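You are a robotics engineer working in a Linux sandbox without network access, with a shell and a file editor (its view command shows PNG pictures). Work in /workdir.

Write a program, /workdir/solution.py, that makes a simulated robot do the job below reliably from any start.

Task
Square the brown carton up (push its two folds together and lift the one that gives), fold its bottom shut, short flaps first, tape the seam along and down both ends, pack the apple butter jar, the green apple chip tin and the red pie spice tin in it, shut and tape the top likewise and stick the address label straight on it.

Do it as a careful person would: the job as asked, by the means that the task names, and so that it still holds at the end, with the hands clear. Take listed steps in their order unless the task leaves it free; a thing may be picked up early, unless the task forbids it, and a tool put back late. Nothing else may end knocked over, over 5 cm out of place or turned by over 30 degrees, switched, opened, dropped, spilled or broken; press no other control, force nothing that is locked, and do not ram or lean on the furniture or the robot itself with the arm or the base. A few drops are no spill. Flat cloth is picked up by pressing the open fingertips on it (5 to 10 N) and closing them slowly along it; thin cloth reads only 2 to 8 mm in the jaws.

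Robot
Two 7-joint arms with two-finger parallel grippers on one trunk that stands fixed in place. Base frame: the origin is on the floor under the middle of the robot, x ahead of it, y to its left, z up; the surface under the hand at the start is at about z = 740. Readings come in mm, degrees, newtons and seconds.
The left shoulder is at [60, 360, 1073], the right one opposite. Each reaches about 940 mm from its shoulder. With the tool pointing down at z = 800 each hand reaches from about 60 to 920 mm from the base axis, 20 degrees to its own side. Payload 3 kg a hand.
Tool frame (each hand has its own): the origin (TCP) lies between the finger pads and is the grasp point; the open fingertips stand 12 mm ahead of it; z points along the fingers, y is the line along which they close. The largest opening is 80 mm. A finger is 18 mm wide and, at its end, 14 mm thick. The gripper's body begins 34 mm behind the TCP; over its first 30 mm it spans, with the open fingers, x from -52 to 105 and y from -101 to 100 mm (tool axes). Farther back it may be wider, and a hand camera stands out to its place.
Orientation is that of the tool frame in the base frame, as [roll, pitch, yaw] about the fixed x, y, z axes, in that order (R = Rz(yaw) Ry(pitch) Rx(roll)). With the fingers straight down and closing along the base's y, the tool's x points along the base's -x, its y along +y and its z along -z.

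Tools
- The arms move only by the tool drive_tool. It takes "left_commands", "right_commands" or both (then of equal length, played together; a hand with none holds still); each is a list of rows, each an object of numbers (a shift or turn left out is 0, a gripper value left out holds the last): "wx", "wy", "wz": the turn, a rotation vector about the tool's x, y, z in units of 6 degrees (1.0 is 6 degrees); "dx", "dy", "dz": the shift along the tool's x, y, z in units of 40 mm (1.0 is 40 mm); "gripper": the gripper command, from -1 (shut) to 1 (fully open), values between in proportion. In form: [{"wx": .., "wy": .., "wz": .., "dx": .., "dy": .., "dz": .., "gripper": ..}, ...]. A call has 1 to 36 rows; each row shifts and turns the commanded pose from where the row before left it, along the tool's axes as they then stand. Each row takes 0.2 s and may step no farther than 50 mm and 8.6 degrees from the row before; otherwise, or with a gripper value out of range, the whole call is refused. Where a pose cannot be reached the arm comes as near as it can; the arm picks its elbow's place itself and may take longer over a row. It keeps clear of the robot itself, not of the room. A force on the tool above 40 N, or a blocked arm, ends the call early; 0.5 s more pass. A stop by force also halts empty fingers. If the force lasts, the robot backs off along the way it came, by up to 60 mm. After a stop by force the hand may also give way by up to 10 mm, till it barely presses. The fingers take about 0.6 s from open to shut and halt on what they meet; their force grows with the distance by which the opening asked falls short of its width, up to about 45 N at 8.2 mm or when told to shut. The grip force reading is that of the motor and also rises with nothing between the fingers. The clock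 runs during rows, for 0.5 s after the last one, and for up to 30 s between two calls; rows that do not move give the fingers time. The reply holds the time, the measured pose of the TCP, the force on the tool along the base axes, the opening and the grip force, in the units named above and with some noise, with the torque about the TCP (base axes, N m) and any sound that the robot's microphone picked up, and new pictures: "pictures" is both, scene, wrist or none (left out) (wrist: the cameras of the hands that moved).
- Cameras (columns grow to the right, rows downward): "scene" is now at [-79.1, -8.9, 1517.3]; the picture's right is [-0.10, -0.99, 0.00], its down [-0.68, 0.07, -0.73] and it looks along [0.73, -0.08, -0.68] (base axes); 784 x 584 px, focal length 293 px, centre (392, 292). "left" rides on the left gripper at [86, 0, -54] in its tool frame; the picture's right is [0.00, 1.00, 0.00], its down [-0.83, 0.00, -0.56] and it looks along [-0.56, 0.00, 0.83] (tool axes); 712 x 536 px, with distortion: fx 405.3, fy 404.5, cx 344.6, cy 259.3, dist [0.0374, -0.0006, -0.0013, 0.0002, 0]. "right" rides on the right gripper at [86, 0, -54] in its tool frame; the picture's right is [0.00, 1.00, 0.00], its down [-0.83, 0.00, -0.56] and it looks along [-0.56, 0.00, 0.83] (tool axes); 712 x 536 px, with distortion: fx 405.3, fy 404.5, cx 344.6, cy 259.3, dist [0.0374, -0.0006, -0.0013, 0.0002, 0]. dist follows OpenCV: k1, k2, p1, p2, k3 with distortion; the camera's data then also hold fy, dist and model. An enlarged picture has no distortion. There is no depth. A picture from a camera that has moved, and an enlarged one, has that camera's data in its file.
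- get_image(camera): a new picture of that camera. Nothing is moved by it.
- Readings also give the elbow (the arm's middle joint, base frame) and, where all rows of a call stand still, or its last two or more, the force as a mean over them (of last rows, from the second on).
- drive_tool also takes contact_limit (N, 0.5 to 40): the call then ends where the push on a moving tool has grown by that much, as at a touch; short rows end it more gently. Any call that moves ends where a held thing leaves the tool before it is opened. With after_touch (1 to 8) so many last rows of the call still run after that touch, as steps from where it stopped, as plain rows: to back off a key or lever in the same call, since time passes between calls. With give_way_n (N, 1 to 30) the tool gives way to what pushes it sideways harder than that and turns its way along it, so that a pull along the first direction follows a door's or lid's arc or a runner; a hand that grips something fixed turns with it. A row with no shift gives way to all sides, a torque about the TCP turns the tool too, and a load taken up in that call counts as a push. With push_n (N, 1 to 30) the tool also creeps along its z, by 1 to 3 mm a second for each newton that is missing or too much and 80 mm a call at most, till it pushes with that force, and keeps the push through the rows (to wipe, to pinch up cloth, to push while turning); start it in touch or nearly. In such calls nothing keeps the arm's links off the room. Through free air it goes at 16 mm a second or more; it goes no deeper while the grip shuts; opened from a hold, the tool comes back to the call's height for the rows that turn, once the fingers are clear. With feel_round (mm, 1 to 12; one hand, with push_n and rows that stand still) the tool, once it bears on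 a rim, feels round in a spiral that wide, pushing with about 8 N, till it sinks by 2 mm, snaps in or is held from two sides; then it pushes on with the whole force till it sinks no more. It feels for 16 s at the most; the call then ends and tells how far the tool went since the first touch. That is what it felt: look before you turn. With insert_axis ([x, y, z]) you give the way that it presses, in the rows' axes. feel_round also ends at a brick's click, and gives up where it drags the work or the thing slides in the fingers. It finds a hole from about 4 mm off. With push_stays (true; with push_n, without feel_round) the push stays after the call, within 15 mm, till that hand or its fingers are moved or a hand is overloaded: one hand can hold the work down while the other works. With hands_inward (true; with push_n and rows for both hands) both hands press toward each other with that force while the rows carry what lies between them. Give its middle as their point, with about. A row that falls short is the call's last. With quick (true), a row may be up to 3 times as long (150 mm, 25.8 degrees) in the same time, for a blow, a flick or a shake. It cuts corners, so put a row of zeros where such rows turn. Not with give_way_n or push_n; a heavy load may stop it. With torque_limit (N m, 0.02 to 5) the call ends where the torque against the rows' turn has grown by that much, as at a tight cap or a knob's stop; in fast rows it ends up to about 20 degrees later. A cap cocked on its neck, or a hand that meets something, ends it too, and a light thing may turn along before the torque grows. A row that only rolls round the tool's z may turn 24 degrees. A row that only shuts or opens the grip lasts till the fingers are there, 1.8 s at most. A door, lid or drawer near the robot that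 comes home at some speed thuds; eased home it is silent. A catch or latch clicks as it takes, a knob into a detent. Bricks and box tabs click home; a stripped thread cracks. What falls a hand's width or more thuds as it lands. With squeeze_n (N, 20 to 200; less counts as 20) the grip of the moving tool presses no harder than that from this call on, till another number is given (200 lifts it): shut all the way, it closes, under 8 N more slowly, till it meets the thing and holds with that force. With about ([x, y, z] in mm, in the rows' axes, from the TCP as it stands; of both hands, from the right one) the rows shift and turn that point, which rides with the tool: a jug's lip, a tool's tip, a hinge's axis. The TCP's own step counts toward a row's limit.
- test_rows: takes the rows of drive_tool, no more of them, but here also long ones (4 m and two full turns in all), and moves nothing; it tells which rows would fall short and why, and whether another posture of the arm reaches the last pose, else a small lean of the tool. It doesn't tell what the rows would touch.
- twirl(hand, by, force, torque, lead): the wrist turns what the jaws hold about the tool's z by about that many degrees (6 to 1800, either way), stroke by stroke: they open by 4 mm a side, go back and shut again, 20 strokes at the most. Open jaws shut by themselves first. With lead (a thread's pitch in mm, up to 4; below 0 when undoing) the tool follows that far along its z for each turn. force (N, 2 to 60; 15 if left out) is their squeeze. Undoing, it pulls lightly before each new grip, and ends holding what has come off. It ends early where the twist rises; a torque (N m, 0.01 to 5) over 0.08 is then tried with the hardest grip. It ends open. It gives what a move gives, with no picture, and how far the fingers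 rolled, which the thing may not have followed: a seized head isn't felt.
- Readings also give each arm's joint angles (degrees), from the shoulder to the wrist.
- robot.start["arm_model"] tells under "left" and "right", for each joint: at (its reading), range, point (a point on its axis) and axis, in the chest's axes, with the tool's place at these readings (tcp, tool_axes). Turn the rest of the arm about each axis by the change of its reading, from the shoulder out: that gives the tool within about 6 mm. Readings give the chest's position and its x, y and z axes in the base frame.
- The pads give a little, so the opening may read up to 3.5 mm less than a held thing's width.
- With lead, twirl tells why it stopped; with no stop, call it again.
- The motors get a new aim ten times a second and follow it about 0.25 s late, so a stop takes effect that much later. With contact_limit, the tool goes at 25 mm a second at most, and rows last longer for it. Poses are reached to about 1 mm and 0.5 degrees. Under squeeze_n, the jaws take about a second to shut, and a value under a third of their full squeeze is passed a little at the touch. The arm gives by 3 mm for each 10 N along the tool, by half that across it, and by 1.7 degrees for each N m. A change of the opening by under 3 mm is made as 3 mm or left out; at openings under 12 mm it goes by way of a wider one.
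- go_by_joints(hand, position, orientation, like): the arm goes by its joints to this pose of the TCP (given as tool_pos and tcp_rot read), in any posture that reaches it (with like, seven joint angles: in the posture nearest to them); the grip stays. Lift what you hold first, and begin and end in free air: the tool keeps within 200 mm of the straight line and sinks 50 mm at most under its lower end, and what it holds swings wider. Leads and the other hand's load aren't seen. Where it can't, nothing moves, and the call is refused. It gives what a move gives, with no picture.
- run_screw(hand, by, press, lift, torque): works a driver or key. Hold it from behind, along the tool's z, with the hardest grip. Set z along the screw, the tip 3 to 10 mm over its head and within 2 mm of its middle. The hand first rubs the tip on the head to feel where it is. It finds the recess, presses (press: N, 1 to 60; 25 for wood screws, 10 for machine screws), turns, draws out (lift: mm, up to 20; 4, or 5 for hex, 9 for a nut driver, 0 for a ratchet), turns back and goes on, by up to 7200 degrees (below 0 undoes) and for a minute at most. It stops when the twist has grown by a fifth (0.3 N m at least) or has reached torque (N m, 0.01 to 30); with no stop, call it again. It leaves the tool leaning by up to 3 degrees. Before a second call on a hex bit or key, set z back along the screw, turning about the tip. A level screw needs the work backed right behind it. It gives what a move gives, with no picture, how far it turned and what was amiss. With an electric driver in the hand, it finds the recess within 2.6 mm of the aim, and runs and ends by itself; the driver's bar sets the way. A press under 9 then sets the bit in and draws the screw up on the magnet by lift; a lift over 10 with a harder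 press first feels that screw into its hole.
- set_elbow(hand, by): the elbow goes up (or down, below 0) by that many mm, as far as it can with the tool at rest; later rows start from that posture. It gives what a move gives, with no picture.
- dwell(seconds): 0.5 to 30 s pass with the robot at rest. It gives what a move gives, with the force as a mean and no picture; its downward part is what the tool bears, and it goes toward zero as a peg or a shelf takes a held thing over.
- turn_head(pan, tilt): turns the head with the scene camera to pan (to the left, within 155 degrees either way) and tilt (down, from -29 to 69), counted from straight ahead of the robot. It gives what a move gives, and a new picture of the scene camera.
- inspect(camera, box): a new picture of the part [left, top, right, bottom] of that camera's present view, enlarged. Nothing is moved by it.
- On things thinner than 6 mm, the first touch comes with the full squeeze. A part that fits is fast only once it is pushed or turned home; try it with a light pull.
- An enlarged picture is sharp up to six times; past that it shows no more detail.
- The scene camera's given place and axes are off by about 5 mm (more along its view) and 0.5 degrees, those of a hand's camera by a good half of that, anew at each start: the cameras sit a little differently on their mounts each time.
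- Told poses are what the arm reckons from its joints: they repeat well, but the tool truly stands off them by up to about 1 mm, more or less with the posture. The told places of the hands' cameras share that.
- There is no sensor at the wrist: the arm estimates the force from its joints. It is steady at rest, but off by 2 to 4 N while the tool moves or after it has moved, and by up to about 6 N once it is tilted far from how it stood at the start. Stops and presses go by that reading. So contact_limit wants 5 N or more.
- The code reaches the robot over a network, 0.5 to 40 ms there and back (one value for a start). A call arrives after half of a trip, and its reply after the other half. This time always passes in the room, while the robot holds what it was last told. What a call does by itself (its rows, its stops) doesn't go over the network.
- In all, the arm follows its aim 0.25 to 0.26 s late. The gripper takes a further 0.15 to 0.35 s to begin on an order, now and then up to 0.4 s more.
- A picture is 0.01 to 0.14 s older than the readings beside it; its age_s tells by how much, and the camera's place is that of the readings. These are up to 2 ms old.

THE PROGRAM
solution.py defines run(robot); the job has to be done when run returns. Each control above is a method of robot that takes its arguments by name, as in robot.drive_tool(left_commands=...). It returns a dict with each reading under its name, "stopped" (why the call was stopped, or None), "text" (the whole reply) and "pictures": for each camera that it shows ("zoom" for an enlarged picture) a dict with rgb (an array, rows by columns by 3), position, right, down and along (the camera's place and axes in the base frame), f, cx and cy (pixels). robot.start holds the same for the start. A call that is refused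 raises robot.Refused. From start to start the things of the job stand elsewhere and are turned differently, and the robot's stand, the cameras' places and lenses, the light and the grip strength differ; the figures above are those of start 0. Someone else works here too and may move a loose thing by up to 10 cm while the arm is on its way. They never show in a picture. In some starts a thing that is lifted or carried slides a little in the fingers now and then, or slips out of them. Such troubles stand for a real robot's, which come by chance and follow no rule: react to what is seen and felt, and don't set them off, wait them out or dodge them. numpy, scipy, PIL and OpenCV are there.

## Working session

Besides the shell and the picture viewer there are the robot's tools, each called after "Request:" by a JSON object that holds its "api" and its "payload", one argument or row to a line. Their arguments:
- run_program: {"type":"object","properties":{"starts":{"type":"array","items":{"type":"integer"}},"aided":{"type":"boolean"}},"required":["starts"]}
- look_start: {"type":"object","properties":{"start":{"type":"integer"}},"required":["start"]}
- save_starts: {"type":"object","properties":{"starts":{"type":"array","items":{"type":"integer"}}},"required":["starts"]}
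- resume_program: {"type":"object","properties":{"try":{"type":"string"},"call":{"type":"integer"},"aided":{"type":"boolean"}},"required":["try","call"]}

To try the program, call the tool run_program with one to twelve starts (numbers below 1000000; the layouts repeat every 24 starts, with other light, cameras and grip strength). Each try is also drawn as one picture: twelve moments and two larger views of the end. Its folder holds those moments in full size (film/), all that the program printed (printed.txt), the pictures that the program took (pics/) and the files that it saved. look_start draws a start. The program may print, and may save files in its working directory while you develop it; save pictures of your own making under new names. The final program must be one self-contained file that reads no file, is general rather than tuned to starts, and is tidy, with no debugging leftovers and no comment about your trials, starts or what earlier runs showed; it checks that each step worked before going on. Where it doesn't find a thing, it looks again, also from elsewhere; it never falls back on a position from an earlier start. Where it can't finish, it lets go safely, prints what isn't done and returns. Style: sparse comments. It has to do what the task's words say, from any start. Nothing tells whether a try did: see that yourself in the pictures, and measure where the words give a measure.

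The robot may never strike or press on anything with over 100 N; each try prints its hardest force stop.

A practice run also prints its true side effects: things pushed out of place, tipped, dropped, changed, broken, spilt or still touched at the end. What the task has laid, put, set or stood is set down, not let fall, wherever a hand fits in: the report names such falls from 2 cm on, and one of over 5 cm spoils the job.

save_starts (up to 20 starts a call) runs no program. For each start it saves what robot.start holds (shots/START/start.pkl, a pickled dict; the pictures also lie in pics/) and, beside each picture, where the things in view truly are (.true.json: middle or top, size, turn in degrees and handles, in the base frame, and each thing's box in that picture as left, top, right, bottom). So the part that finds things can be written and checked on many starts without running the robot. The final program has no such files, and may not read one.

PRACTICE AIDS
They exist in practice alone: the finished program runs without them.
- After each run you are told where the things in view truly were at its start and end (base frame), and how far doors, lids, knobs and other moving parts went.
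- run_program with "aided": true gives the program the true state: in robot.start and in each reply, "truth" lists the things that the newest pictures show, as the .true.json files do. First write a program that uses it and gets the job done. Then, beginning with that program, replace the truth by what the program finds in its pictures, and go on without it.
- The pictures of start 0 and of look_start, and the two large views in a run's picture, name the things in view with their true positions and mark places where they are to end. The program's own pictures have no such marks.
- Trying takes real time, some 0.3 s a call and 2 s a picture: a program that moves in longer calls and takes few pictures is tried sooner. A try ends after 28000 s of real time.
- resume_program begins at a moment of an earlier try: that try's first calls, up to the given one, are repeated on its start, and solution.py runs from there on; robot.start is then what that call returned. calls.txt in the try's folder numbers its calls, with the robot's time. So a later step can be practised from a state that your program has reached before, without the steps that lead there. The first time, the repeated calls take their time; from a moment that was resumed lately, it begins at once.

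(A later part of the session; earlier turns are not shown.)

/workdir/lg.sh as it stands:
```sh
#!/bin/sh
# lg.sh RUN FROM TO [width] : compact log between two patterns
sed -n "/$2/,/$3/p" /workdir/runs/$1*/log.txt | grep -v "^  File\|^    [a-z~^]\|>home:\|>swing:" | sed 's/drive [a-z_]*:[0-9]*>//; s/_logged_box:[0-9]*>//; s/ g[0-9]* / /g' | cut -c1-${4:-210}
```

Request:
{"api": "run_program", "payload": {
  "starts": [1,2,4,5,6,7,8,9],
  "aided": true
}}

```text
start 1: the program ran to its end; ended at 126 s after 81 calls; force stops 0; side effects: none; picture: runs/056_start1/film.png
truly, at the start (base frame, mm): brown carton middle [730.0, -40.0, 742.0], turned -90.0 degrees; apple butter jar middle [653.0, 194.0, 773.0], turned -56.0 degrees; brown carton inside top [685.0, -40.0, 813.0], turned -90.0 degrees; green apple chip tin middle [687.0, 276.0, 775.0], turned 80.0 degrees; red pie spice tin middle [719.0, 100.0, 767.0], turned -21.0 degrees; address label middle [650.0, -390.0, 815.0], turned -90.0 degrees; brown carton back bottom flap middle [644.0, -180.0, 751.0], turned to 0.0 degrees (shut 90.0, open 0.0); brown carton right bottom flap middle [648.0, -210.0, 744.0], turned to -0.0 degrees (shut 90.0, open 0.0); label feeder middle [676.0, -390.0, 777.0], turned -90.0 degrees; brown carton left bottom flap middle [648.0, -10.0, 748.0], turned to 0.0 degrees (shut 90.0, open 0.0); brown carton back wall middle [730.0, -180.0, 751.0], turned to 178.0 degrees (shut 90.0, open 0.0); brown carton left wall middle [730.0, -10.0, 748.0], turned to 2.0 degrees (shut 90.0, open 0.0); brown carton front bottom flap middle [644.0, -40.0, 742.0], turned to 0.0 degrees (shut 90.0, open 0.0)
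truly, at the end (base frame, mm): brown carton middle [730.0, -40.0, 742.0], turned -90.0 degrees; apple butter jar middle [807.0, 375.0, 773.0], turned -56.0 degrees; brown carton inside top [685.0, -40.0, 813.0], turned -90.0 degrees; red pie spice tin middle [705.0, 377.0, 767.0], turned 25.0 degrees; address label middle [650.0, -390.0, 815.0], turned -90.0 degrees; brown carton back wall middle [730.0, -180.0, 751.0], turned to 178.0 degrees (shut 90.0, open 0.0); brown carton left wall middle [730.0, -10.0, 748.0], turned to 2.0 degrees (shut 90.0, open 0.0); brown carton front bottom flap middle [644.0, -40.0, 742.0], turned to 0.0 degrees (shut 90.0, open 0.0); brown carton back bottom flap middle [644.0, -180.0, 751.0], turned to 0.0 degrees (shut 90.0, open 0.0); brown carton right wall middle [730.0, -210.0, 744.0], turned to 2.0 degrees (shut 90.0, open 0.0); brown carton left bottom flap middle [648.0, -10.0, 748.0], turned to 0.0 degrees (shut 90.0, open 0.0); brown carton front top flap middle [816.0, -40.0, 742.0], turned to 0.0 degrees (shut 90.0, open 0.0); brown carton back top flap middle [816.0, -180.0, 751.0], turned to 0.0 degrees (shut 90.0, open 0.0); brown carton left top flap middle [812.0, -10.0, 748.0], turned to 0.0 degrees (shut 90.0, open 0.0); brown carton right bottom flap middle [648.0, -210.0, 744.0], turned to -0.0 degrees (shut 90.0, open 0.0); brown carton right top flap middle [812.0, -210.0, 744.0], turned to -0.0 degrees (shut 90.0, open 0.0)
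truly, parts that move: brown carton back bottom flap turns from 90 (shut) to 0 (open) degrees: 0 at the start, 0 to 0 on the way, 0 at the end; brown carton right bottom flap turns from 90 (shut) to 0 (open) degrees: -0 at the start, -0 to -0 on the way, -0 at the end; brown carton left bottom flap turns from 90 (shut) to 0 (open) degrees: 0 at the start, 0 to 0 on the way, 0 at the end; brown carton back wall turns from 90 (shut) to 0 (open) degrees: 178 at the start, 178 to 178 on the way, 178 at the end; brown carton left wall turns from 90 (shut) to 0 (open) degrees: 2 at the start, 2 to 2 on the way, 2 at the end; brown carton front bottom flap turns from 90 (shut) to 0 (open) degrees: 0 at the start, 0 to 0 on the way, 0 at the end; brown carton back top flap turns from 90 (shut) to 0 (open) degrees: 0 at the start, 0 to 0 on the way, 0 at the end; brown carton left top flap turns from 90 (shut) to 0 (open) degrees: 0 at the start, 0 to 0 on the way, 0 at the end
Trying again: stopped in row 4 (left hand): the held thing left the tool; the commanded pose is now the measured one
Trying again: a pose was out of reach
Trying again: a pose was out of reach
Trying again: a pose was out of reach
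FAILED square at call 81: Trouble('a pose was out of reach')

start 2: the program ran to its end; ended at 949 s after 429 calls; force stops 0; side effects: red pie spice tin was let fall 2 cm into its place; picture: runs/056_start2/film.png
truly, at the start (base frame, mm): brown carton middle [658.0, 51.0, 742.0], turned -65.0 degrees; apple butter jar middle [588.0, 221.0, 773.0], turned -140.0 degrees; brown carton inside top [618.0, 32.0, 813.0], turned -65.0 degrees; green apple chip tin middle [638.0, 328.0, 775.0], turned 119.0 degrees; red pie spice tin middle [732.0, 236.0, 767.0], turned 157.0 degrees; address label middle [673.0, -275.0, 815.0], turned -77.0 degrees; brown carton back bottom flap middle [638.0, -113.0, 751.0], turned to 0.0 degrees (shut 90.0, open 0.0); label feeder middle [698.0, -269.0, 777.0], turned -77.0 degrees; brown carton back wall middle [716.0, -77.0, 751.0], turned to 178.0 degrees (shut 90.0, open 0.0); brown carton front bottom flap middle [580.0, 15.0, 742.0], turned to 0.0 degrees (shut 90.0, open 0.0); brown carton left bottom flap middle [571.0, 44.0, 748.0], turned to 0.0 degrees (shut 90.0, open 0.0); brown carton back top flap middle [795.0, -41.0, 751.0], turned to 0.0 degrees (shut 90.0, open 0.0); brown carton left wall middle [646.0, 78.0, 748.0], turned to 2.0 degrees (shut 90.0, open 0.0); brown carton left top flap middle [721.0, 112.0, 748.0], turned to 0.0 degrees (shut 90.0, open 0.0); brown carton front top flap middle [737.0, 87.0, 742.0], turned to 0.0 degrees (shut 90.0, open 0.0); leaflet middle [993.0, -105.0, 873.0], turned -94.0 degrees
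truly, at the end (base frame, mm): brown carton middle [613.0, -66.0, 792.0], turned -179.0 degrees; address label middle [610.0, -22.0, 845.0], turned -89.0 degrees; label feeder middle [698.0, -269.0, 777.0], turned -77.0 degrees
truly, parts that move: brown carton back bottom flap turns from 90 (shut) to 0 (open) degrees: 0 at the start, -16.2 to 90.1 on the way, 90 at the end; brown carton back wall turns from 90 (shut) to 0 (open) degrees: 178 at the start, 45 to 178 on the way, 90.1 at the end; brown carton front bottom flap turns from 90 (shut) to 0 (open) degrees: 0 at the start, -0.5 to 90.1 on the way, 90 at the end; brown carton left bottom flap turns from 90 (shut) to 0 (open) degrees: 0 at the start, 0 to 109.9 on the way, 89.7 at the end; brown carton back top flap turns from 90 (shut) to 0 (open) degrees: 0 at the start, -97.8 to 90.2 on the way, 90.1 at the end; brown carton left wall turns from 90 (shut) to 0 (open) degrees: 2 at the start, 2 to 135 on the way, 89.9 at the end; brown carton left top flap turns from 90 (shut) to 0 (open) degrees: 0 at the start, -9.5 to 108.6 on the way, 89.8 at the end; brown carton front top flap turns from 90 (shut) to 0 (open) degrees: 0 at the start, -98.3 to 90.1 on the way, 90.1 at the end
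Trying again: a flap has not stayed folded
done to press, call 429

start 4: the program ran to its end; ended at 475 s after 215 calls; force stops 0; side effects: none; picture: runs/056_start4/film.png
truly, at the start (base frame, mm): brown carton middle [699.0, -10.0, 742.0], turned -98.0 degrees; apple butter jar middle [664.0, 163.0, 773.0], turned 157.0 degrees; brown carton inside top [655.0, -3.0, 813.0], turned -98.0 degrees; green apple chip tin middle [726.0, 317.0, 775.0], turned 114.0 degrees; red pie spice tin middle [747.0, 179.0, 767.0], turned -142.0 degrees; address label middle [646.0, -312.0, 815.0], turned -94.0 degrees; brown carton back bottom flap middle [594.0, -136.0, 751.0], turned to 0.0 degrees (shut 90.0, open 0.0); brown carton back wall middle [680.0, -148.0, 751.0], turned to 178.0 degrees (shut 90.0, open 0.0); brown carton front bottom flap middle [614.0, 2.0, 742.0], turned to 0.0 degrees (shut 90.0, open 0.0); label feeder middle [672.0, -314.0, 777.0], turned -94.0 degrees; brown carton left bottom flap middle [622.0, 32.0, 748.0], turned to 0.0 degrees (shut 90.0, open 0.0); brown carton back top flap middle [765.0, -160.0, 751.0], turned to 0.0 degrees (shut 90.0, open 0.0); brown carton left wall middle [703.0, 20.0, 748.0], turned to 2.0 degrees (shut 90.0, open 0.0); brown carton front top flap middle [785.0, -21.0, 742.0], turned to 0.0 degrees (shut 90.0, open 0.0); brown carton left top flap middle [785.0, 9.0, 748.0], turned to 0.0 degrees (shut 90.0, open 0.0)
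truly, at the end (base frame, mm): brown carton middle [625.0, -40.0, 861.0], turned -14.0 degrees; apple butter jar middle [706.0, 391.0, 773.0], turned 155.0 degrees; brown carton inside top [642.0, 30.0, 906.0], turned -14.0 degrees; green apple chip tin middle [606.0, 392.0, 775.0], turned 114.0 degrees; red pie spice tin middle [608.0, 488.0, 767.0], turned 158.0 degrees; address label middle [646.0, -312.0, 815.0], turned -94.0 degrees; red tape gun middle [837.0, -493.0, 769.0], turned 13.0 degrees; label feeder middle [672.0, -314.0, 777.0], turned -94.0 degrees; brown carton back bottom flap middle [653.0, 73.0, 935.0], turned to 50.6 degrees (shut 90.0, open 0.0); brown carton left bottom flap middle [578.0, 46.0, 910.0], turned to 86.8 degrees (shut 90.0, open 0.0); brown carton left wall middle [544.0, 55.0, 861.0], turned to 89.9 degrees (shut 90.0, open 0.0)
truly, parts that move: brown carton back bottom flap turns from 90 (shut) to 0 (open) degrees: 0 at the start, -13.6 to 89.1 on the way, 50.6 at the end; brown carton back wall turns from 90 (shut) to 0 (open) degrees: 178 at the start, 45 to 178 on the way, 90.1 at the end; brown carton front bottom flap turns from 90 (shut) to 0 (open) degrees: 0 at the start, 0 to 89.4 on the way, 50.6 at the end; brown carton left bottom flap turns from 90 (shut) to 0 (open) degrees: 0 at the start, 0 to 112.9 on the way, 86.8 at the end; brown carton back top flap turns from 90 (shut) to 0 (open) degrees: 0 at the start, 0 to 7.9 on the way, 1.3 at the end; brown carton left wall turns from 90 (shut) to 0 (open) degrees: 2 at the start, 2 to 135 on the way, 89.9 at the end; brown carton front top flap turns from 90 (shut) to 0 (open) degrees: 0 at the start, 0 to 2.3 on the way, 0.8 at the end; brown carton left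 top flap turns from 90 (shut) to 0 (open) degrees: 0 at the start, 0 to 0 on the way, 0 at the end
Trying again: the apple butter jar is not where it was
Trying again: a pose was out of reach
Trying again: a pose was out of reach
FAILED tape1 at call 215: Trouble('a pose was out of reach')

start 5: the program ran to its end; ended at 230 s after 113 calls; force stops 0; side effects: none; picture: runs/056_start5/film.png
truly, at the start (base frame, mm): apple butter jar middle [683.0, 303.0, 773.0], turned 45.0 degrees; brown carton inside top [772.0, 41.0, 813.0], turned 172.0 degrees; green apple chip tin middle [787.0, 392.0, 775.0], turned -169.0 degrees; red pie spice tin middle [829.0, 176.0, 767.0], turned 45.0 degrees; address label middle [600.0, -240.0, 815.0], turned -90.0 degrees; brown carton back top flap middle [616.0, -70.0, 751.0], turned to 0.0 degrees (shut 90.0, open 0.0); label feeder middle [626.0, -240.0, 777.0], turned -90.0 degrees; brown carton right top flap middle [586.0, -62.0, 744.0], turned to -0.0 degrees (shut 90.0, open 0.0); brown carton back bottom flap middle [639.0, 101.0, 751.0], turned to 0.0 degrees (shut 90.0, open 0.0); brown carton right bottom flap middle [608.0, 101.0, 744.0], turned to -0.0 degrees (shut 90.0, open 0.0); brown carton back wall middle [627.0, 15.0, 751.0], turned to 178.0 degrees (shut 90.0, open 0.0); brown carton right wall middle [597.0, 19.0, 744.0], turned to 2.0 degrees (shut 90.0, open 0.0); brown carton front top flap middle [754.0, -89.0, 742.0], turned to 0.0 degrees (shut 90.0, open 0.0); brown carton front bottom flap middle [777.0, 82.0, 742.0], turned to 0.0 degrees (shut 90.0, open 0.0); brown carton left top flap middle [785.0, -89.0, 748.0], turned to 0.0 degrees (shut 90.0, open 0.0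); brown carton left bottom flap middle [807.0, 74.0, 748.0], turned to 0.0 degrees (shut 90.0, open 0.0)
truly, at the end (base frame, mm): apple butter jar middle [660.0, 479.0, 773.0], turned 46.0 degrees; green apple chip tin middle [559.0, 458.0, 775.0], turned -169.0 degrees; red pie spice tin middle [562.0, 556.0, 767.0], turned 15.0 degrees; address label middle [600.0, -240.0, 815.0], turned -90.0 degrees; label feeder middle [626.0, -240.0, 777.0], turned -90.0 degrees; red tape gun middle [729.0, -376.0, 769.0], turned 10.0 degrees
truly, parts that move: brown carton back top flap turns from 90 (shut) to 0 (open) degrees: 0 at the start, 0 to 0 on the way, 0 at the end; brown carton right top flap turns from 90 (shut) to 0 (open) degrees: -0 at the start, -0 to -0 on the way, -0 at the end; brown carton back bottom flap turns from 90 (shut) to 0 (open) degrees: 0 at the start, -0.2 to 0.4 on the way, -0.2 at the end; brown carton right bottom flap turns from 90 (shut) to 0 (open) degrees: -0 at the start, -0 to -0 on the way, -0 at the end; brown carton back wall turns from 90 (shut) to 0 (open) degrees: 178 at the start, 45 to 178 on the way, 88.5 at the end; brown carton right wall turns from 90 (shut) to 0 (open) degrees: 2 at the start, 2 to 135 on the way, 91.5 at the end; brown carton front top flap turns from 90 (shut) to 0 (open) degrees: 0 at the start, 0 to 0 on the way, 0 at the end; brown carton front bottom flap turns from 90 (shut) to 0 (open) degrees: 0 at the start, 0 to 0 on the way, 0 at the end
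Trying again: a pose was out of reach
Trying again: the carton is not seen opened up
FAILED stand at call 113: Trouble('the carton is not seen opened up')

start 6: the program ran to its end; ended at 27 s after 28 calls; force stops 0; side effects: none; picture: runs/056_start6/film.png
truly, at the start (base frame, mm): brown carton middle [648.0, 80.0, 742.0], turned -72.0 degrees; apple butter jar middle [591.0, 297.0, 773.0], turned 178.0 degrees; brown carton inside top [606.0, 66.0, 813.0], turned -72.0 degrees; green apple chip tin middle [807.0, 351.0, 775.0], turned -105.0 degrees; red pie spice tin middle [728.0, 383.0, 767.0], turned 83.0 degrees; address label middle [542.0, -258.0, 815.0], turned -107.0 degrees; label feeder middle [566.0, -266.0, 777.0], turned -107.0 degrees; brown carton back bottom flap middle [609.0, -80.0, 751.0], turned to 0.0 degrees (shut 90.0, open 0.0); brown carton back wall middle [691.0, -53.0, 751.0], turned to 178.0 degrees (shut 90.0, open 0.0); brown carton back top flap middle [774.0, -26.0, 751.0], turned to 0.0 degrees (shut 90.0, open 0.0); brown carton front bottom flap middle [566.0, 53.0, 742.0], turned to 0.0 degrees (shut 90.0, open 0.0); red tape gun middle [722.0, -434.0, 769.0], turned -12.0 degrees; brown carton left wall middle [639.0, 109.0, 748.0], turned to 2.0 degrees (shut 90.0, open 0.0); brown carton left bottom flap middle [560.0, 83.0, 748.0], turned to 0.0 degrees (shut 90.0, open 0.0); brown carton front top flap middle [730.0, 107.0, 742.0], turned to 0.0 degrees (shut 90.0, open 0.0); brown carton left top flap middle [717.0, 134.0, 748.0], turned to 0.0 degrees (shut 90.0, open 0.0)
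truly, at the end (base frame, mm): brown carton middle [648.0, 80.0, 742.0], turned -72.0 degrees; apple butter jar middle [591.0, 297.0, 773.0], turned 178.0 degrees; brown carton inside top [606.0, 66.0, 813.0], turned -72.0 degrees; green apple chip tin middle [807.0, 351.0, 775.0], turned -105.0 degrees; red pie spice tin middle [728.0, 383.0, 767.0], turned 83.0 degrees; address label middle [542.0, -258.0, 815.0], turned -107.0 degrees; label feeder middle [566.0, -266.0, 777.0], turned -107.0 degrees; red tape gun middle [722.0, -434.0, 769.0], turned -12.0 degrees
truly, parts that move: brown carton back bottom flap turns from 90 (shut) to 0 (open) degrees: 0 at the start, 0 to 0 on the way, 0 at the end; brown carton back wall turns from 90 (shut) to 0 (open) degrees: 178 at the start, 178 to 178 on the way, 178 at the end; brown carton back top flap turns from 90 (shut) to 0 (open) degrees: 0 at the start, 0 to 0 on the way, 0 at the end; brown carton front bottom flap turns from 90 (shut) to 0 (open) degrees: 0 at the start, 0 to 0 on the way, 0 at the end; brown carton left wall turns from 90 (shut) to 0 (open) degrees: 2 at the start, 2 to 2 on the way, 2 at the end; brown carton left bottom flap turns from 90 (shut) to 0 (open) degrees: 0 at the start, 0 to 0 on the way, 0 at the end; brown carton front top flap turns from 90 (shut) to 0 (open) degrees: 0 at the start, 0 to 0 on the way, 0 at the end; brown carton left top flap turns from 90 (shut) to 0 (open) degrees: 0 at the start, 0 to 0 on the way, 0 at the end
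Trying again: the green apple chip tin cannot be set down aside
Trying again: the green apple chip tin cannot be set down aside
FAILED room at call 28: Trouble('the green apple chip tin cannot be set down aside')

start 7: the program ran to its end; ended at 575 s after 255 calls; force stops 2, the hardest at 40 N; side effects: none; picture: runs/056_start7/film.png
truly, at the start (base frame, mm): brown carton middle [697.0, 163.0, 742.0], turned -79.0 degrees; apple butter jar middle [721.0, 322.0, 773.0], turned -121.0 degrees; brown carton inside top [653.0, 155.0, 813.0], turned -79.0 degrees; green apple chip tin middle [851.0, 395.0, 775.0], turned -155.0 degrees; red pie spice tin middle [554.0, 312.0, 767.0], turned -173.0 degrees; address label middle [579.0, -167.0, 815.0], turned -86.0 degrees; brown carton left bottom flap middle [611.0, 178.0, 748.0], turned to 0.0 degrees (shut 90.0, open 0.0); brown carton left wall middle [692.0, 193.0, 748.0], turned to 2.0 degrees (shut 90.0, open 0.0); brown carton front bottom flap middle [612.0, 148.0, 742.0], turned to 0.0 degrees (shut 90.0, open 0.0); label feeder middle [605.0, -166.0, 777.0], turned -86.0 degrees; brown carton left top flap middle [773.0, 208.0, 748.0], turned to 0.0 degrees (shut 90.0, open 0.0); brown carton back bottom flap middle [638.0, 10.0, 751.0], turned to 0.0 degrees (shut 90.0, open 0.0); brown carton right bottom flap middle [647.0, -19.0, 744.0], turned to -0.0 degrees (shut 90.0, open 0.0); brown carton front top flap middle [782.0, 179.0, 742.0], turned to 0.0 degrees (shut 90.0, open 0.0)
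truly, at the end (base frame, mm): brown carton middle [620.0, -54.0, 861.0], turned 1.0 degrees; apple butter jar middle [658.0, 538.0, 773.0], turned -121.0 degrees; brown carton inside top [620.0, 18.0, 906.0], turned 1.0 degrees; green apple chip tin middle [556.0, 539.0, 775.0], turned -155.0 degrees; red pie spice tin middle [559.0, 638.0, 767.0], turned 127.0 degrees; address label middle [579.0, -167.0, 815.0], turned -86.0 degrees; red tape gun middle [680.0, 1.0, 951.0], turned -176.0 degrees; brown carton front bottom flap middle [620.0, -18.0, 912.0], turned to 90.3 degrees (shut 90.0, open 0.0); brown carton back bottom flap middle [620.0, 54.0, 912.0], turned to 90.4 degrees (shut 90.0, open 0.0); brown carton right bottom flap middle [686.0, 19.0, 908.0], turned to 90.0 degrees (shut 90.0, open 0.0); brown carton left bottom flap middle [554.0, 17.0, 908.0], turned to 90.0 degrees (shut 90.0, open 0.0); brown carton right wall middle [722.0, 19.0, 861.0], turned to 89.9 degrees (shut 90.0, open 0.0); brown carton left wall middle [518.0, 17.0, 861.0], turned to 89.9 degrees (shut 90.0, open 0.0); brown carton back wall middle [619.0, 90.0, 861.0], turned to 90.1 degrees (shut 90.0, open 0.0); brown carton front top flap middle [620.0, -54.0, 775.0], turned to 0.6 degrees (shut 90.0, open 0.0); brown carton left top flap middle [518.0, 17.0, 779.0], turned to 0.0 degrees (shut 90.0, open 0.0)
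truly, parts that move: brown carton left bottom flap turns from 90 (shut) to 0 (open) degrees: 0 at the start, 0 to 112.7 on the way, 90 at the end; brown carton left wall turns from 90 (shut) to 0 (open) degrees: 2 at the start, 2 to 135 on the way, 89.9 at the end; brown carton front bottom flap turns from 90 (shut) to 0 (open) degrees: 0 at the start, -0.4 to 90.4 on the way, 90.3 at the end; brown carton left top flap turns from 90 (shut) to 0 (open) degrees: 0 at the start, 0 to 0 on the way, 0 at the end; brown carton back bottom flap turns from 90 (shut) to 0 (open) degrees: 0 at the start, -10.2 to 90.4 on the way, 90.4 at the end; brown carton right bottom flap turns from 90 (shut) to 0 (open) degrees: -0 at the start, -0 to 111.6 on the way, 90 at the end; brown carton front top flap turns from 90 (shut) to 0 (open) degrees: 0 at the start, -0.5 to 1.8 on the way, 0.6 at the end; brown carton back wall turns from 90 (shut) to 0 (open) degrees: 178 at the start, 45 to 178 on the way, 90.1 at the end
Trying again: a pose was out of reach
Trying again: stopped in row 30 (right hand): the force on the tool passed its limit at 40 N (the readings are from after the stop); the commanded pose is now the measured one
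Trying again: the roller does not bear on the carton
FAILED tape1 at call 255: Trouble('stopped in row 3 (right hand): the held thing left the tool; the commanded pose is now the measured one')

start 8: the program ran to its end; ended at 511 s after 230 calls; force stops 0; side effects: none; picture: runs/056_start8/film.png
truly, at the start (base frame, mm): brown carton middle [676.0, 35.0, 742.0], turned -95.0 degrees; apple butter jar middle [713.0, 202.0, 773.0], turned -156.0 degrees; brown carton inside top [631.0, 38.0, 813.0], turned -95.0 degrees; green apple chip tin middle [920.0, 117.0, 775.0], turned 140.0 degrees; red pie spice tin middle [721.0, 314.0, 767.0], turned 102.0 degrees; address label middle [704.0, -290.0, 815.0], turned -91.0 degrees; brown carton right bottom flap middle [579.0, -128.0, 744.0], turned to -0.0 degrees (shut 90.0, open 0.0); brown carton back bottom flap middle [578.0, -97.0, 751.0], turned to 0.0 degrees (shut 90.0, open 0.0); brown carton back wall middle [664.0, -105.0, 751.0], turned to 178.0 degrees (shut 90.0, open 0.0); label feeder middle [730.0, -290.0, 777.0], turned -91.0 degrees; brown carton left bottom flap middle [596.0, 72.0, 748.0], turned to 0.0 degrees (shut 90.0, open 0.0); brown carton left wall middle [678.0, 65.0, 748.0], turned to 2.0 degrees (shut 90.0, open 0.0); brown carton back top flap middle [750.0, -112.0, 751.0], turned to 0.0 degrees (shut 90.0, open 0.0); brown carton front bottom flap middle [590.0, 42.0, 742.0], turned to 0.0 degrees (shut 90.0, open 0.0); brown carton left top flap middle [760.0, 57.0, 748.0], turned to 0.0 degrees (shut 90.0, open 0.0); brown carton front top flap middle [762.0, 27.0, 742.0], turned to 0.0 degrees (shut 90.0, open 0.0)
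truly, at the end (base frame, mm): brown carton middle [621.0, -94.0, 861.0], turned -15.0 degrees; apple butter jar middle [806.0, 412.0, 773.0], turned -156.0 degrees; brown carton inside top [640.0, -24.0, 906.0], turned -15.0 degrees; green apple chip tin middle [602.0, 410.0, 775.0], turned -144.0 degrees; red pie spice tin middle [704.0, 409.0, 767.0], turned -108.0 degrees; address label middle [704.0, -290.0, 815.0], turned -91.0 degrees; red tape gun middle [910.0, -460.0, 769.0], turned -6.0 degrees; label feeder middle [730.0, -290.0, 777.0], turned -91.0 degrees; brown carton right top flap middle [738.0, -50.0, 779.0], turned to -0.0 degrees (shut 90.0, open 0.0); brown carton right wall middle [738.0, -50.0, 861.0], turned to 89.9 degrees (shut 90.0, open 0.0)
truly, parts that move: brown carton right bottom flap turns from 90 (shut) to 0 (open) degrees: -0 at the start, -0 to 112.5 on the way, 89.6 at the end; brown carton back bottom flap turns from 90 (shut) to 0 (open) degrees: 0 at the start, -15.7 to 89.6 on the way, 89 at the end; brown carton back wall turns from 90 (shut) to 0 (open) degrees: 178 at the start, 45 to 178 on the way, 90.1 at the end; brown carton left bottom flap turns from 90 (shut) to 0 (open) degrees: 0 at the start, 0 to 111.6 on the way, 89.6 at the end; brown carton left wall turns from 90 (shut) to 0 (open) degrees: 2 at the start, 2 to 135 on the way, 89.9 at the end; brown carton back top flap turns from 90 (shut) to 0 (open) degrees: 0 at the start, -1.6 to 2.9 on the way, 0.9 at the end; brown carton front bottom flap turns from 90 (shut) to 0 (open) degrees: 0 at the start, -0.2 to 90.1 on the way, 88.4 at the end; brown carton left top flap turns from 90 (shut) to 0 (open) degrees: 0 at the start, 0 to 0 on the way, 0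 at the end
Trying again: stopped in row 13 (left hand): the held thing left the tool; the commanded pose is now the measured one
Trying again: a flap has not stayed folded
Trying again: a pose was out of reach
Trying again: a pose was out of reach
FAILED tape1 at call 230: Trouble('stopped in row 12 (right hand): the held thing left the tool; the commanded pose is now the measured one')

start 9: the program ran to its end; ended at 628 s after 298 calls; force stops 0; side effects: parcel right bottom is still touched; picture: runs/056_start9/film.png
truly, at the start (base frame, mm): brown carton middle [608.0, 5.0, 742.0], turned -96.0 degrees; apple butter jar middle [306.0, -37.0, 773.0], turned 36.0 degrees; brown carton inside top [564.0, 9.0, 813.0], turned -96.0 degrees; green apple chip tin middle [480.0, 324.0, 775.0], turned -75.0 degrees; red pie spice tin middle [359.0, 152.0, 767.0], turned -9.0 degrees; address label middle [331.0, -328.0, 815.0], turned -113.0 degrees; brown carton back bottom flap middle [508.0, -126.0, 751.0], turned to 0.0 degrees (shut 90.0, open 0.0); label feeder middle [355.0, -338.0, 777.0], turned -113.0 degrees; brown carton back wall middle [594.0, -134.0, 751.0], turned to 178.0 degrees (shut 90.0, open 0.0); brown carton back top flap middle [680.0, -143.0, 751.0], turned to 0.0 degrees (shut 90.0, open 0.0); brown carton left bottom flap middle [529.0, 43.0, 748.0], turned to 0.0 degrees (shut 90.0, open 0.0); brown carton left wall middle [611.0, 35.0, 748.0], turned to 2.0 degrees (shut 90.0, open 0.0); brown carton front bottom flap middle [522.0, 14.0, 742.0], turned to 0.0 degrees (shut 90.0, open 0.0); brown carton left top flap middle [693.0, 26.0, 748.0], turned to 0.0 degrees (shut 90.0, open 0.0); brown carton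 front top flap middle [694.0, -4.0, 742.0], turned to 0.0 degrees (shut 90.0, open 0.0); red tape gun middle [539.0, -530.0, 769.0], turned 4.0 degrees
truly, at the end (base frame, mm): brown carton middle [590.0, 36.0, 844.0], turned 95.0 degrees; apple butter jar middle [680.0, 381.0, 773.0], turned 35.0 degrees; green apple chip tin middle [480.0, 380.0, 775.0], turned -76.0 degrees; red pie spice tin middle [582.0, 381.0, 767.0], turned 32.0 degrees; address label middle [331.0, -328.0, 815.0], turned -113.0 degrees; brown carton right bottom flap middle [537.0, 103.0, 910.0], turned to 89.8 degrees (shut 90.0, open 0.0); brown carton right wall middle [584.0, 108.0, 945.0], turned to 89.9 degrees (shut 90.0, open 0.0); brown carton front bottom flap middle [536.0, 67.0, 844.0], turned to 90.1 degrees (shut 90.0, open 0.0); brown carton back bottom flap middle [530.0, 139.0, 844.0], turned to 90.1 degrees (shut 90.0, open 0.0); brown carton right top flap middle [666.0, 114.0, 945.0], turned to -0.0 degrees (shut 90.0, open 0.0); brown carton back wall middle [578.0, 179.0, 843.0], turned to 90.1 degrees (shut 90.0, open 0.0); brown carton front top flap middle [676.0, 44.0, 844.0], turned to 1.4 degrees (shut 90.0, open 0.0); brown carton back top flap middle [664.0, 185.0, 843.0], turned to 1.3 degrees (shut 90.0, open 0.0); label feeder middle [355.0, -338.0, 777.0], turned -113.0 degrees; red tape gun middle [550.0, -531.0, 769.0], turned 4.0 degrees; leaflet middle [837.0, -36.0, 873.0], turned -95.0 degrees
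truly, parts that move: brown carton back bottom flap turns from 90 (shut) to 0 (open) degrees: 0 at the start, -11.9 to 90.1 on the way, 90.1 at the end; brown carton back wall turns from 90 (shut) to 0 (open) degrees: 178 at the start, 45 to 178 on the way, 90.1 at the end; brown carton back top flap turns from 90 (shut) to 0 (open) degrees: 0 at the start, -0.2 to 5.6 on the way, 1.3 at the end; brown carton left bottom flap turns from 90 (shut) to 0 (open) degrees: 0 at the start, 0 to 110.5 on the way, 89.8 at the end; brown carton left wall turns from 90 (shut) to 0 (open) degrees: 2 at the start, 2 to 135 on the way, 89.9 at the end; brown carton front bottom flap turns from 90 (shut) to 0 (open) degrees: 0 at the start, -0.7 to 90.3 on the way, 90.1 at the end; brown carton left top flap turns from 90 (shut) to 0 (open) degrees: 0 at the start, 0 to 0 on the way, 0 at the end; brown carton front top flap turns from 90 (shut) to 0 (open) degrees: 0 at the start, -0.2 to 5.6 on the way, 1.4 at the end
Trying again: stopped in row 5 (left hand): the held thing left the tool; the commanded pose is now the measured one
Trying again: the tape gun caught on the carton
Trying again: the carton is not seen on its end
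Trying again: the carton is not seen on its end
Trying again: the fingers missed the flap
Trying again: the fingers missed the flap
FAILED upright at call 298: Trouble('the fingers missed the flap')
```

```bash
cd /workdir && for s in 1 2 4 5 6 7 8 9; do ls -l --time-style=+%H:%M runs/056_start$s/log.txt | awk '{print $6,$7}'; done; ./lg.sh 056_start1 "== look" "FAILED" 260 | grep -v "inspe" | tail -42
```

```text
12:28 runs/056_start1/log.txt
12:48 runs/056_start2/log.txt
12:36 runs/056_start4/log.txt
12:30 runs/056_start5/log.txt
12:27 runs/056_start6/log.txt
12:40 runs/056_start7/log.txt
12:37 runs/056_start8/log.txt
12:41 runs/056_start9/log.txt
26 [34.0] take_good:871 |l p686.5,276.9,790.7 F-0.3,-0.7,0.0 o79.9 q14,39,-6,107,7,35,33 
27 [35.9] take_good:873 |l p686.5,277.0,790.8 F-0.3,-0.8,0.1 o53.7 q14,39,-6,107,7,35,33 
28 [38.8] put_one_aside:914 |l p605.0,375.3,813.2 F-0.5,-0.1,-1.3 o53.7 q3,25,-4,128,4,28,-5 
29 [40.6] put_one_aside:917 |l p604.5,375.0,791.6 F-1.6,0.2,-0.5 o53.7 q3,28,-4,127,5,25,-5 
30 [41.7] put_one_aside:918 |l p604.5,375.0,791.6 F-1.7,0.3,0.1 o79.7 q3,28,-4,127,5,25,-5 
31 [43.2] put_one_aside:919 |l p605.4,375.1,901.5 F-1.3,0.3,-1.3 o79.7 q4,14,-5,128,2,39,-3 
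36 [49.6] take_good:865 |l p717.0,97.5,844.0 F-1.0,-0.4,-0.2 o79.7 q18,44,4,88,-4,49,24 
37 [50.9] take_good:866 |l p717.0,97.7,819.0 F-0.2,-0.4,0.0 o79.7 q18,46,4,88,-4,46,24 
38 [50.9] get_i put_one_aside:913>take_good:867 left wall=2.0 right wall=2.0 [730.0, -40.0, 742.0] -90.0 0
39 [53.5] take_good:871 |l p717.9,99.4,774.9 F-1.4,-0.9,1.0 o79.7 q18,51,4,86,-4,43,24 
40 [55.2] take_good:873 |l p716.9,99.4,774.8 F-1.3,-1.0,1.1 o44.0 q18,51,4,86,-4,43,24 
41 [56.4] put_one_aside:914 |l p717.4,99.5,858.7 F0.4,0.3,-0.7 o26.5 q18,42,4,88,-4,49,24 STOP stopped in row 4 (left hand): the held thing left the tool; the commanded pose is now the measured one 
!! Trying again: stopped in row 4 (left hand): the held thing left the tool; the commanded pose is now the measured one
42 [57.5] let_go:661 |l p717.3,99.5,888.6 F-0.9,0.4,-1.1 o0.0 q18,40,4,88,-4,52,23 
47 [65.7] take_good:865 |l p718.1,99.6,844.5 F-0.3,-0.3,0.2 o79.9 q18,44,4,88,-4,49,24 
48 [67.1] take_good:866 |l p718.8,100.0,820.5 F-0.7,1.1,-1.0 o79.9 q19,46,4,87,-4,47,24 
49 [67.1] get_i put_one_aside:913>take_good:867 left wall=2.0 right wall=2.0 [730.0, -40.0, 742.0] -90.0 0
50 [69.6] take_good:871 |l p719.2,101.6,776.1 F0.0,0.5,0.1 o79.9 q19,51,3,86,-4,43,24 
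51 [71.7] take_good:873 |l p719.2,101.5,776.2 F0.0,0.6,0.2 o44.0 q19,51,3,86,-4,43,24 
52 [75.6] put_one_aside:914 |l p705.7,377.0,799.2 F-0.7,0.2,-0.6 o44.0 q5,39,-7,104,7,37,39 
53 [77.3] put_one_aside:917 |l p705.3,377.3,777.0 F-1.7,-0.9,-0.3 o44.0 q5,42,-7,104,7,35,39 
54 [78.7] put_one_aside:918 |l p705.3,377.3,777.1 F-1.6,-0.9,0.0 o79.9 q5,42,-7,104,7,35,40 
55 [80.2] put_one_aside:919 |l p706.1,377.1,886.8 F-0.2,0.4,-2.2 o79.9 q6,30,-8,105,6,45,41 
60 [86.6] take_good:865 |l p654.1,192.3,856.1 F-1.8,-0.2,-0.2 o79.9 q16,29,-0,112,-0,39,16 
61 [88.0] take_good:866 |l p653.2,192.7,832.4 F-0.6,-0.4,-1.4 o79.9 q16,31,-0,112,-0,36,16 
62 [88.0] get_i put_one_aside:913>take_good:867 left wall=2.0 [730.0, -40.0, 742.0] -90.0 0
63 [90.5] take_good:871 |l p653.5,194.6,787.9 F-1.2,-0.9,0.8 o79.9 q16,37,-0,111,-0,32,16 
64 [92.6] take_good:873 |l p653.4,194.5,788.0 F-2.0,-0.9,1.4 o51.0 q16,37,-0,111,-0,32,16 
65 [96.3] put_one_aside:914 |l p807.2,374.4,811.4 F-1.0,-0.6,-1.1 o51.0 q0,54,-2,74,2,52,-2 
66 [98.0] put_one_aside:917 |l p807.2,374.7,788.7 F-1.3,-1.0,-1.6 o51.0 q0,57,-2,73,2,50,-2 
67 [99.4] put_one_aside:918 |l p807.2,374.6,788.7 F-1.4,-1.0,0.0 o79.9 q0,57,-2,73,2,50,-2 
68 [100.9] put_one_aside:919 |l p806.4,374.7,898.6 F0.2,-0.5,-1.2 o79.9 q0,46,-2,74,2,59,-2 
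== room done, call 68, t=101 box [ 730.6 -110.6  -90.2]
71 [109.1] slide_carton:942 |l p724.1,-98.4,885.9 F-1.3,-0.4,-1.1 o79.9 q33,74,6,26,-6,80,36 left hand out of reach, approached as far as the arm can: row 17 (row 17: the arm is stretched; short by 14.0 mm and 0.0 degrees)
!! Trying again: a pose was out of reach
72 [110.4] let_go:661 |l p722.9,-97.3,917.0 F-1.3,-1.0,-0.9 o79.9 q33,73,6,24,-6,83,36 
!! Trying again: a pose was out of reach
75 [113.3] let_go:661 |l p718.0,-93.3,977.6 F-0.7,-1.5,-0.4 o79.9 q33,70,6,21,-6,89,36 left hand out of reach, approached as far as the arm can: row 3 (row 3: the arm is stretched; short by 11.0 mm and 0.0 degrees)
!! Trying again: a pose was out of reach
78 [116.0] let_go:661 |l p713.7,-90.6,1019.0 F-0.5,-0.7,-0.3 o79.9 q34,64,3,26,-2,90,35 left hand out of reach, approached as far as the arm can: row 2 (row 2: the arm is stretched; short by 11.0 mm and 0.0 degrees)
81 [125.9] slide_carton:942 |l p722.7,-100.9,889.2 F-1.2,0.1,-1.3 o79.9 q35,71,0,31,-0,78,35 left hand out of reach, approached as far as the arm can: row 17 (row 17: the arm is stretched; short by 13.0 mm and 0.0 degrees)
!! FAILED square at call 81: Trouble('a pose was out of reach')
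```

```bash
cd /workdir && echo S4; ./lg.sh 056_start4 "== fold1" "FAILED" 270 | grep -v "inspe" | cut -c1-290 | tail -62
```

```text
S4
152 [335.4] look_over:699 |l p562.5,2.0,1147.3 F-0.6,1.8,0.1 o79.6 q6,12,33,94,-7,76,36 
153 [335.4] get_i locate_box:800>look_over:700 back B=41.9 front B=37.1 left B=85.8 left wall=89.9 right B=85.9 right wall=89.9 [640.0, -75.0, 861.0] -4.0 90
      box standing [644.7  -3.1  -3.6] [87.8 42.3 82.  37.6 90. ]
      near_flap_angle 48
157 [343.3] locate_gun:1222 |r p773.9,-522.3,883.9 F-1.2,-2.3,-1.6 o50.4 q2,40,-17,95,32,35,-48 
158 [343.3] get_i take_gun:1265>locate_gun:1223  [640.0, -75.0, 861.0] -4.0 90
159 [345.2] grip_gun:1235 |r p794.9,-517.0,816.1 F0.2,-0.8,0.0 o50.4 q0,50,-15,87,34,32,-49 
160 [347.6] grip_gun:1236 |r p794.6,-517.7,774.4 F-1.1,-1.5,0.1 o50.4 q-1,55,-13,85,35,29,-50 
161 [349.1] grip_gun:1238 |r p794.5,-517.6,774.4 F-3.6,-0.8,2.9 o22.1 q-1,55,-13,85,35,29,-50 
162 [351.6] take_gun:1271 |r p794.2,-517.9,894.1 F-0.8,-2.2,-3.7 o22.1 q3,42,-19,89,31,38,-46 
163 [356.0] hold_flaps:1304 |l p569.8,0.6,989.2 F1.0,0.4,0.7 o69.5 q26,18,10,108,-4,55,34 
164 [358.7] hold_flaps:1306 |l p570.5,-1.2,929.0 F-1.3,0.8,13.9 o68.9 q27,23,9,110,-5,47,34 
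165 [362.8] run_tape:1354 |r p808.0,-344.3,1109.9 F-0.5,0.0,-5.4 o22.1 q-1,57,-16,27,36,104,17 right hand out of reach, approached as far as the arm can: row 16 (row 16: the arm is stretched; short by 22.0 mm and 6.0 degrees)
166 [363.6] leave_seam:1381 |r p808.1,-344.1,1110.3 F-0.4,0.1,-4.9 o22.1 q-1,57,-16,27,36,104,17 
167 [368.4] leave_seam:1383 |l p450.4,449.1,1051.5 F-1.8,0.2,-0.6 o69.5 q1,-25,-13,147,-7,58,-8 
168 [372.5] put_gun_down:1278 |r p795.2,-515.4,797.8 F-0.4,-2.2,-4.9 o22.1 q-4,51,-9,87,28,29,-46 
169 [375.2] put_gun_down:1279 |r p795.9,-515.5,774.4 F-1.4,-1.2,1.3 o22.1 q-5,54,-8,85,29,27,-46 
170 [378.3] put_gun_down:1280 |r p795.1,-515.2,775.3 F-1.4,-0.9,0.2 o50.0 q-5,54,-8,86,29,27,-46 
171 [379.8] put_gun_down:1281 |r p795.1,-515.1,872.5 F0.3,-3.0,-0.4 o50.0 q-4,43,-11,90,26,34,-43 
!! Trying again: a pose was out of reach
172 [380.9] let_go:661 |r p794.9,-515.6,903.3 F0.5,-2.8,-0.3 o50.0 q-3,40,-12,90,24,37,-42 
175 [387.7] look_over:699 |l p561.5,21.3,1149.6 F0.4,0.7,0.8 o79.6 q21,8,14,97,-2,75,28 
176 [387.7] get_i locate_box:800>look_over:700 back B=47.6 back T=1.5 front B=47.5 left B=86.5 left wall=89.9 right B=86.5 right wall=89.9 [633.0, -62.0, 861.0] -8.0 90
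      box standing [643.4   9.5  -7.6] [86.9 48.2 82.6 48.1 90. ]
      near_flap_angle 44
179 [394.2] locate_gun:1222 |r p774.0,-522.9,882.0 F-0.3,-2.4,-0.1 o50.0 q-4,39,-11,95,26,34,-44 
180 [394.2] get_i take_gun:1265>locate_gun:1223  [633.0, -62.0, 861.0] -8.0 90
181 [395.6] grip_gun:1235 |r p795.6,-517.1,814.9 F1.3,-1.7,-1.7 o50.0 q-6,50,-8,87,26,31,-44 
182 [398.0] grip_gun:1236 |r p795.6,-516.3,772.3 F0.7,-2.6,-2.1 o50.0 q-5,55,-8,85,29,28,-46 
183 [399.8] grip_gun:1238 |r p795.5,-516.4,772.4 F1.3,-2.3,-2.2 o22.1 q-5,55,-8,85,29,28,-46 
184 [402.3] take_gun:1271 |r p795.4,-516.8,892.3 F-0.8,-1.8,-5.1 o22.1 q-3,42,-12,89,25,36,-42 
185 [406.4] hold_flaps:1304 |l p569.7,18.7,987.5 F0.1,-0.2,1.7 o69.5 q21,16,14,110,-4,54,29 
186 [409.2] hold_flaps:1306 |l p570.4,17.8,927.6 F-1.6,1.2,14.8 o68.7 q22,22,13,112,-6,46,30 
187 [413.2] run_tape:1354 |r p808.7,-334.2,1109.7 F-0.2,-1.5,-5.7 o22.1 q-4,59,-8,23,32,105,23 right hand out of reach, approached as far as the arm can: row 16 (row 16: the arm is stretched; short by 11.0 mm and 3.0 degrees)
188 [414.1] leave_seam:1381 |r p808.9,-334.3,1109.8 F-0.2,-1.5,-5.9 o22.1 q-4,59,-8,23,32,105,23 
189 [418.2] leave_seam:1383 |l p450.7,450.4,1051.1 F0.4,-0.6,0.3 o69.5 q-3,-25,-9,147,-4,58,-10 
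190 [422.4] put_gun_down:1278 |r p799.0,-516.5,799.4 F0.1,-3.4,-2.7 o22.1 q-9,51,-4,86,22,28,-42 
191 [424.3] put_gun_down:1279 |r p799.0,-517.3,774.4 F-0.6,-1.7,-3.7 o22.1 q-9,54,-4,85,22,26,-42 
192 [425.4] put_gun_down:1280 |r p799.0,-517.2,774.4 F-0.5,-1.5,0.4 o50.0 q-9,54,-4,85,22,26,-42 
193 [426.8] put_gun_down:1281 |r p798.2,-517.0,872.8 F0.1,-2.3,-0.1 o50.0 q-7,43,-7,89,21,34,-40 
!! Trying again: a pose was out of reach
194 [427.9] let_go:661 |r p798.0,-516.5,903.1 F0.0,-2.8,-1.4 o50.0 q-6,40,-8,89,20,36,-39 
197 [434.5] look_over:699 |l p561.2,36.0,1150.5 F0.4,0.0,0.1 o79.6 q16,7,17,99,-2,75,24 
198 [434.5] get_i locate_box:800>look_over:700 back B=50.1 front B=50.0 left B=86.7 left wall=89.9 right B=86.7 right wall=89.9 [628.0, -51.0, 861.0] -11.0 90
      box standing [643.   19.8 -11.1] [86.7 50.8 83.2 50.7 89.9]
      near_flap_angle 44
201 [441.6] locate_gun:1222 |r p777.6,-523.0,882.2 F-0.3,-4.2,-0.4 o50.0 q-7,40,-7,94,21,33,-42 
202 [441.6] get_i take_gun:1265>locate_gun:1223 back B=50.1 [628.0, -51.0, 861.0] -11.0 90
203 [442.8] grip_gun:1235 |r p799.1,-517.9,815.1 F-0.5,-3.7,1.1 o50.0 q-8,50,-5,87,22,30,-42 
204 [445.2] grip_gun:1236 |r p799.0,-517.1,772.7 F-1.0,-2.4,-0.2 o50.0 q-9,55,-4,84,22,27,-42 
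205 [447.0] grip_gun:1238 |r p798.8,-517.1,772.8 F-3.4,-3.0,4.1 o22.1 q-9,55,-4,84,22,27,-42 
206 [449.6] take_gun:1271 |r p798.9,-517.3,892.4 F-0.9,-2.8,-4.2 o22.1 q-7,42,-7,88,19,36,-39 
207 [454.4] hold_flaps:1304 |l p569.3,35.4,988.1 F-0.7,-0.7,0.5 o69.5 q17,15,16,112,-5,54,25 
208 [457.1] hold_flaps:1306 |l p569.2,34.0,927.3 F-0.8,-0.2,12.7 o68.9 q18,20,15,115,-7,46,26 
209 [461.2] run_tape:1354 |r p811.9,-315.5,1111.6 F-1.5,-1.9,-3.8 o22.1 q-4,59,-5,23,33,104,29 right hand out of reach, approached as far as the arm can: row 17 (row 17: the arm is stretched; short by 6.0 mm and 1.0 degrees)
210 [462.0] leave_seam:1381 |r p811.9,-315.6,1111.8 F-1.6,-1.6,-3.4 o22.1 q-4,59,-5,23,33,104,29 
211 [466.3] leave_seam:1383 |l p448.7,451.8,1050.5 F-0.2,-0.6,0.3 o69.5 q-6,-25,-7,147,-3,58,-11 
212 [470.6] put_gun_down:1278 |r p801.6,-519.0,798.2 F-0.8,-3.4,-4.2 o22.1 q-11,52,-1,86,17,28,-39 
213 [472.5] put_gun_down:1279 |r p801.6,-518.9,773.7 F-1.1,-2.1,-3.2 o22.1 q-12,55,-1,84,17,26,-40 
214 [473.6] put_gun_down:1280 |r p801.6,-518.9,774.0 F-1.0,-1.7,1.3 o50.0 q-12,55,-1,84,17,26,-40 
215 [475.0] put_gun_down:1281 |r p801.2,-517.4,872.9 F-0.1,-2.7,-1.1 o50.0 q-11,44,-2,88,16,34,-37 
!! FAILED tape1 at call 215: Trouble('a pose was out of reach')
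```

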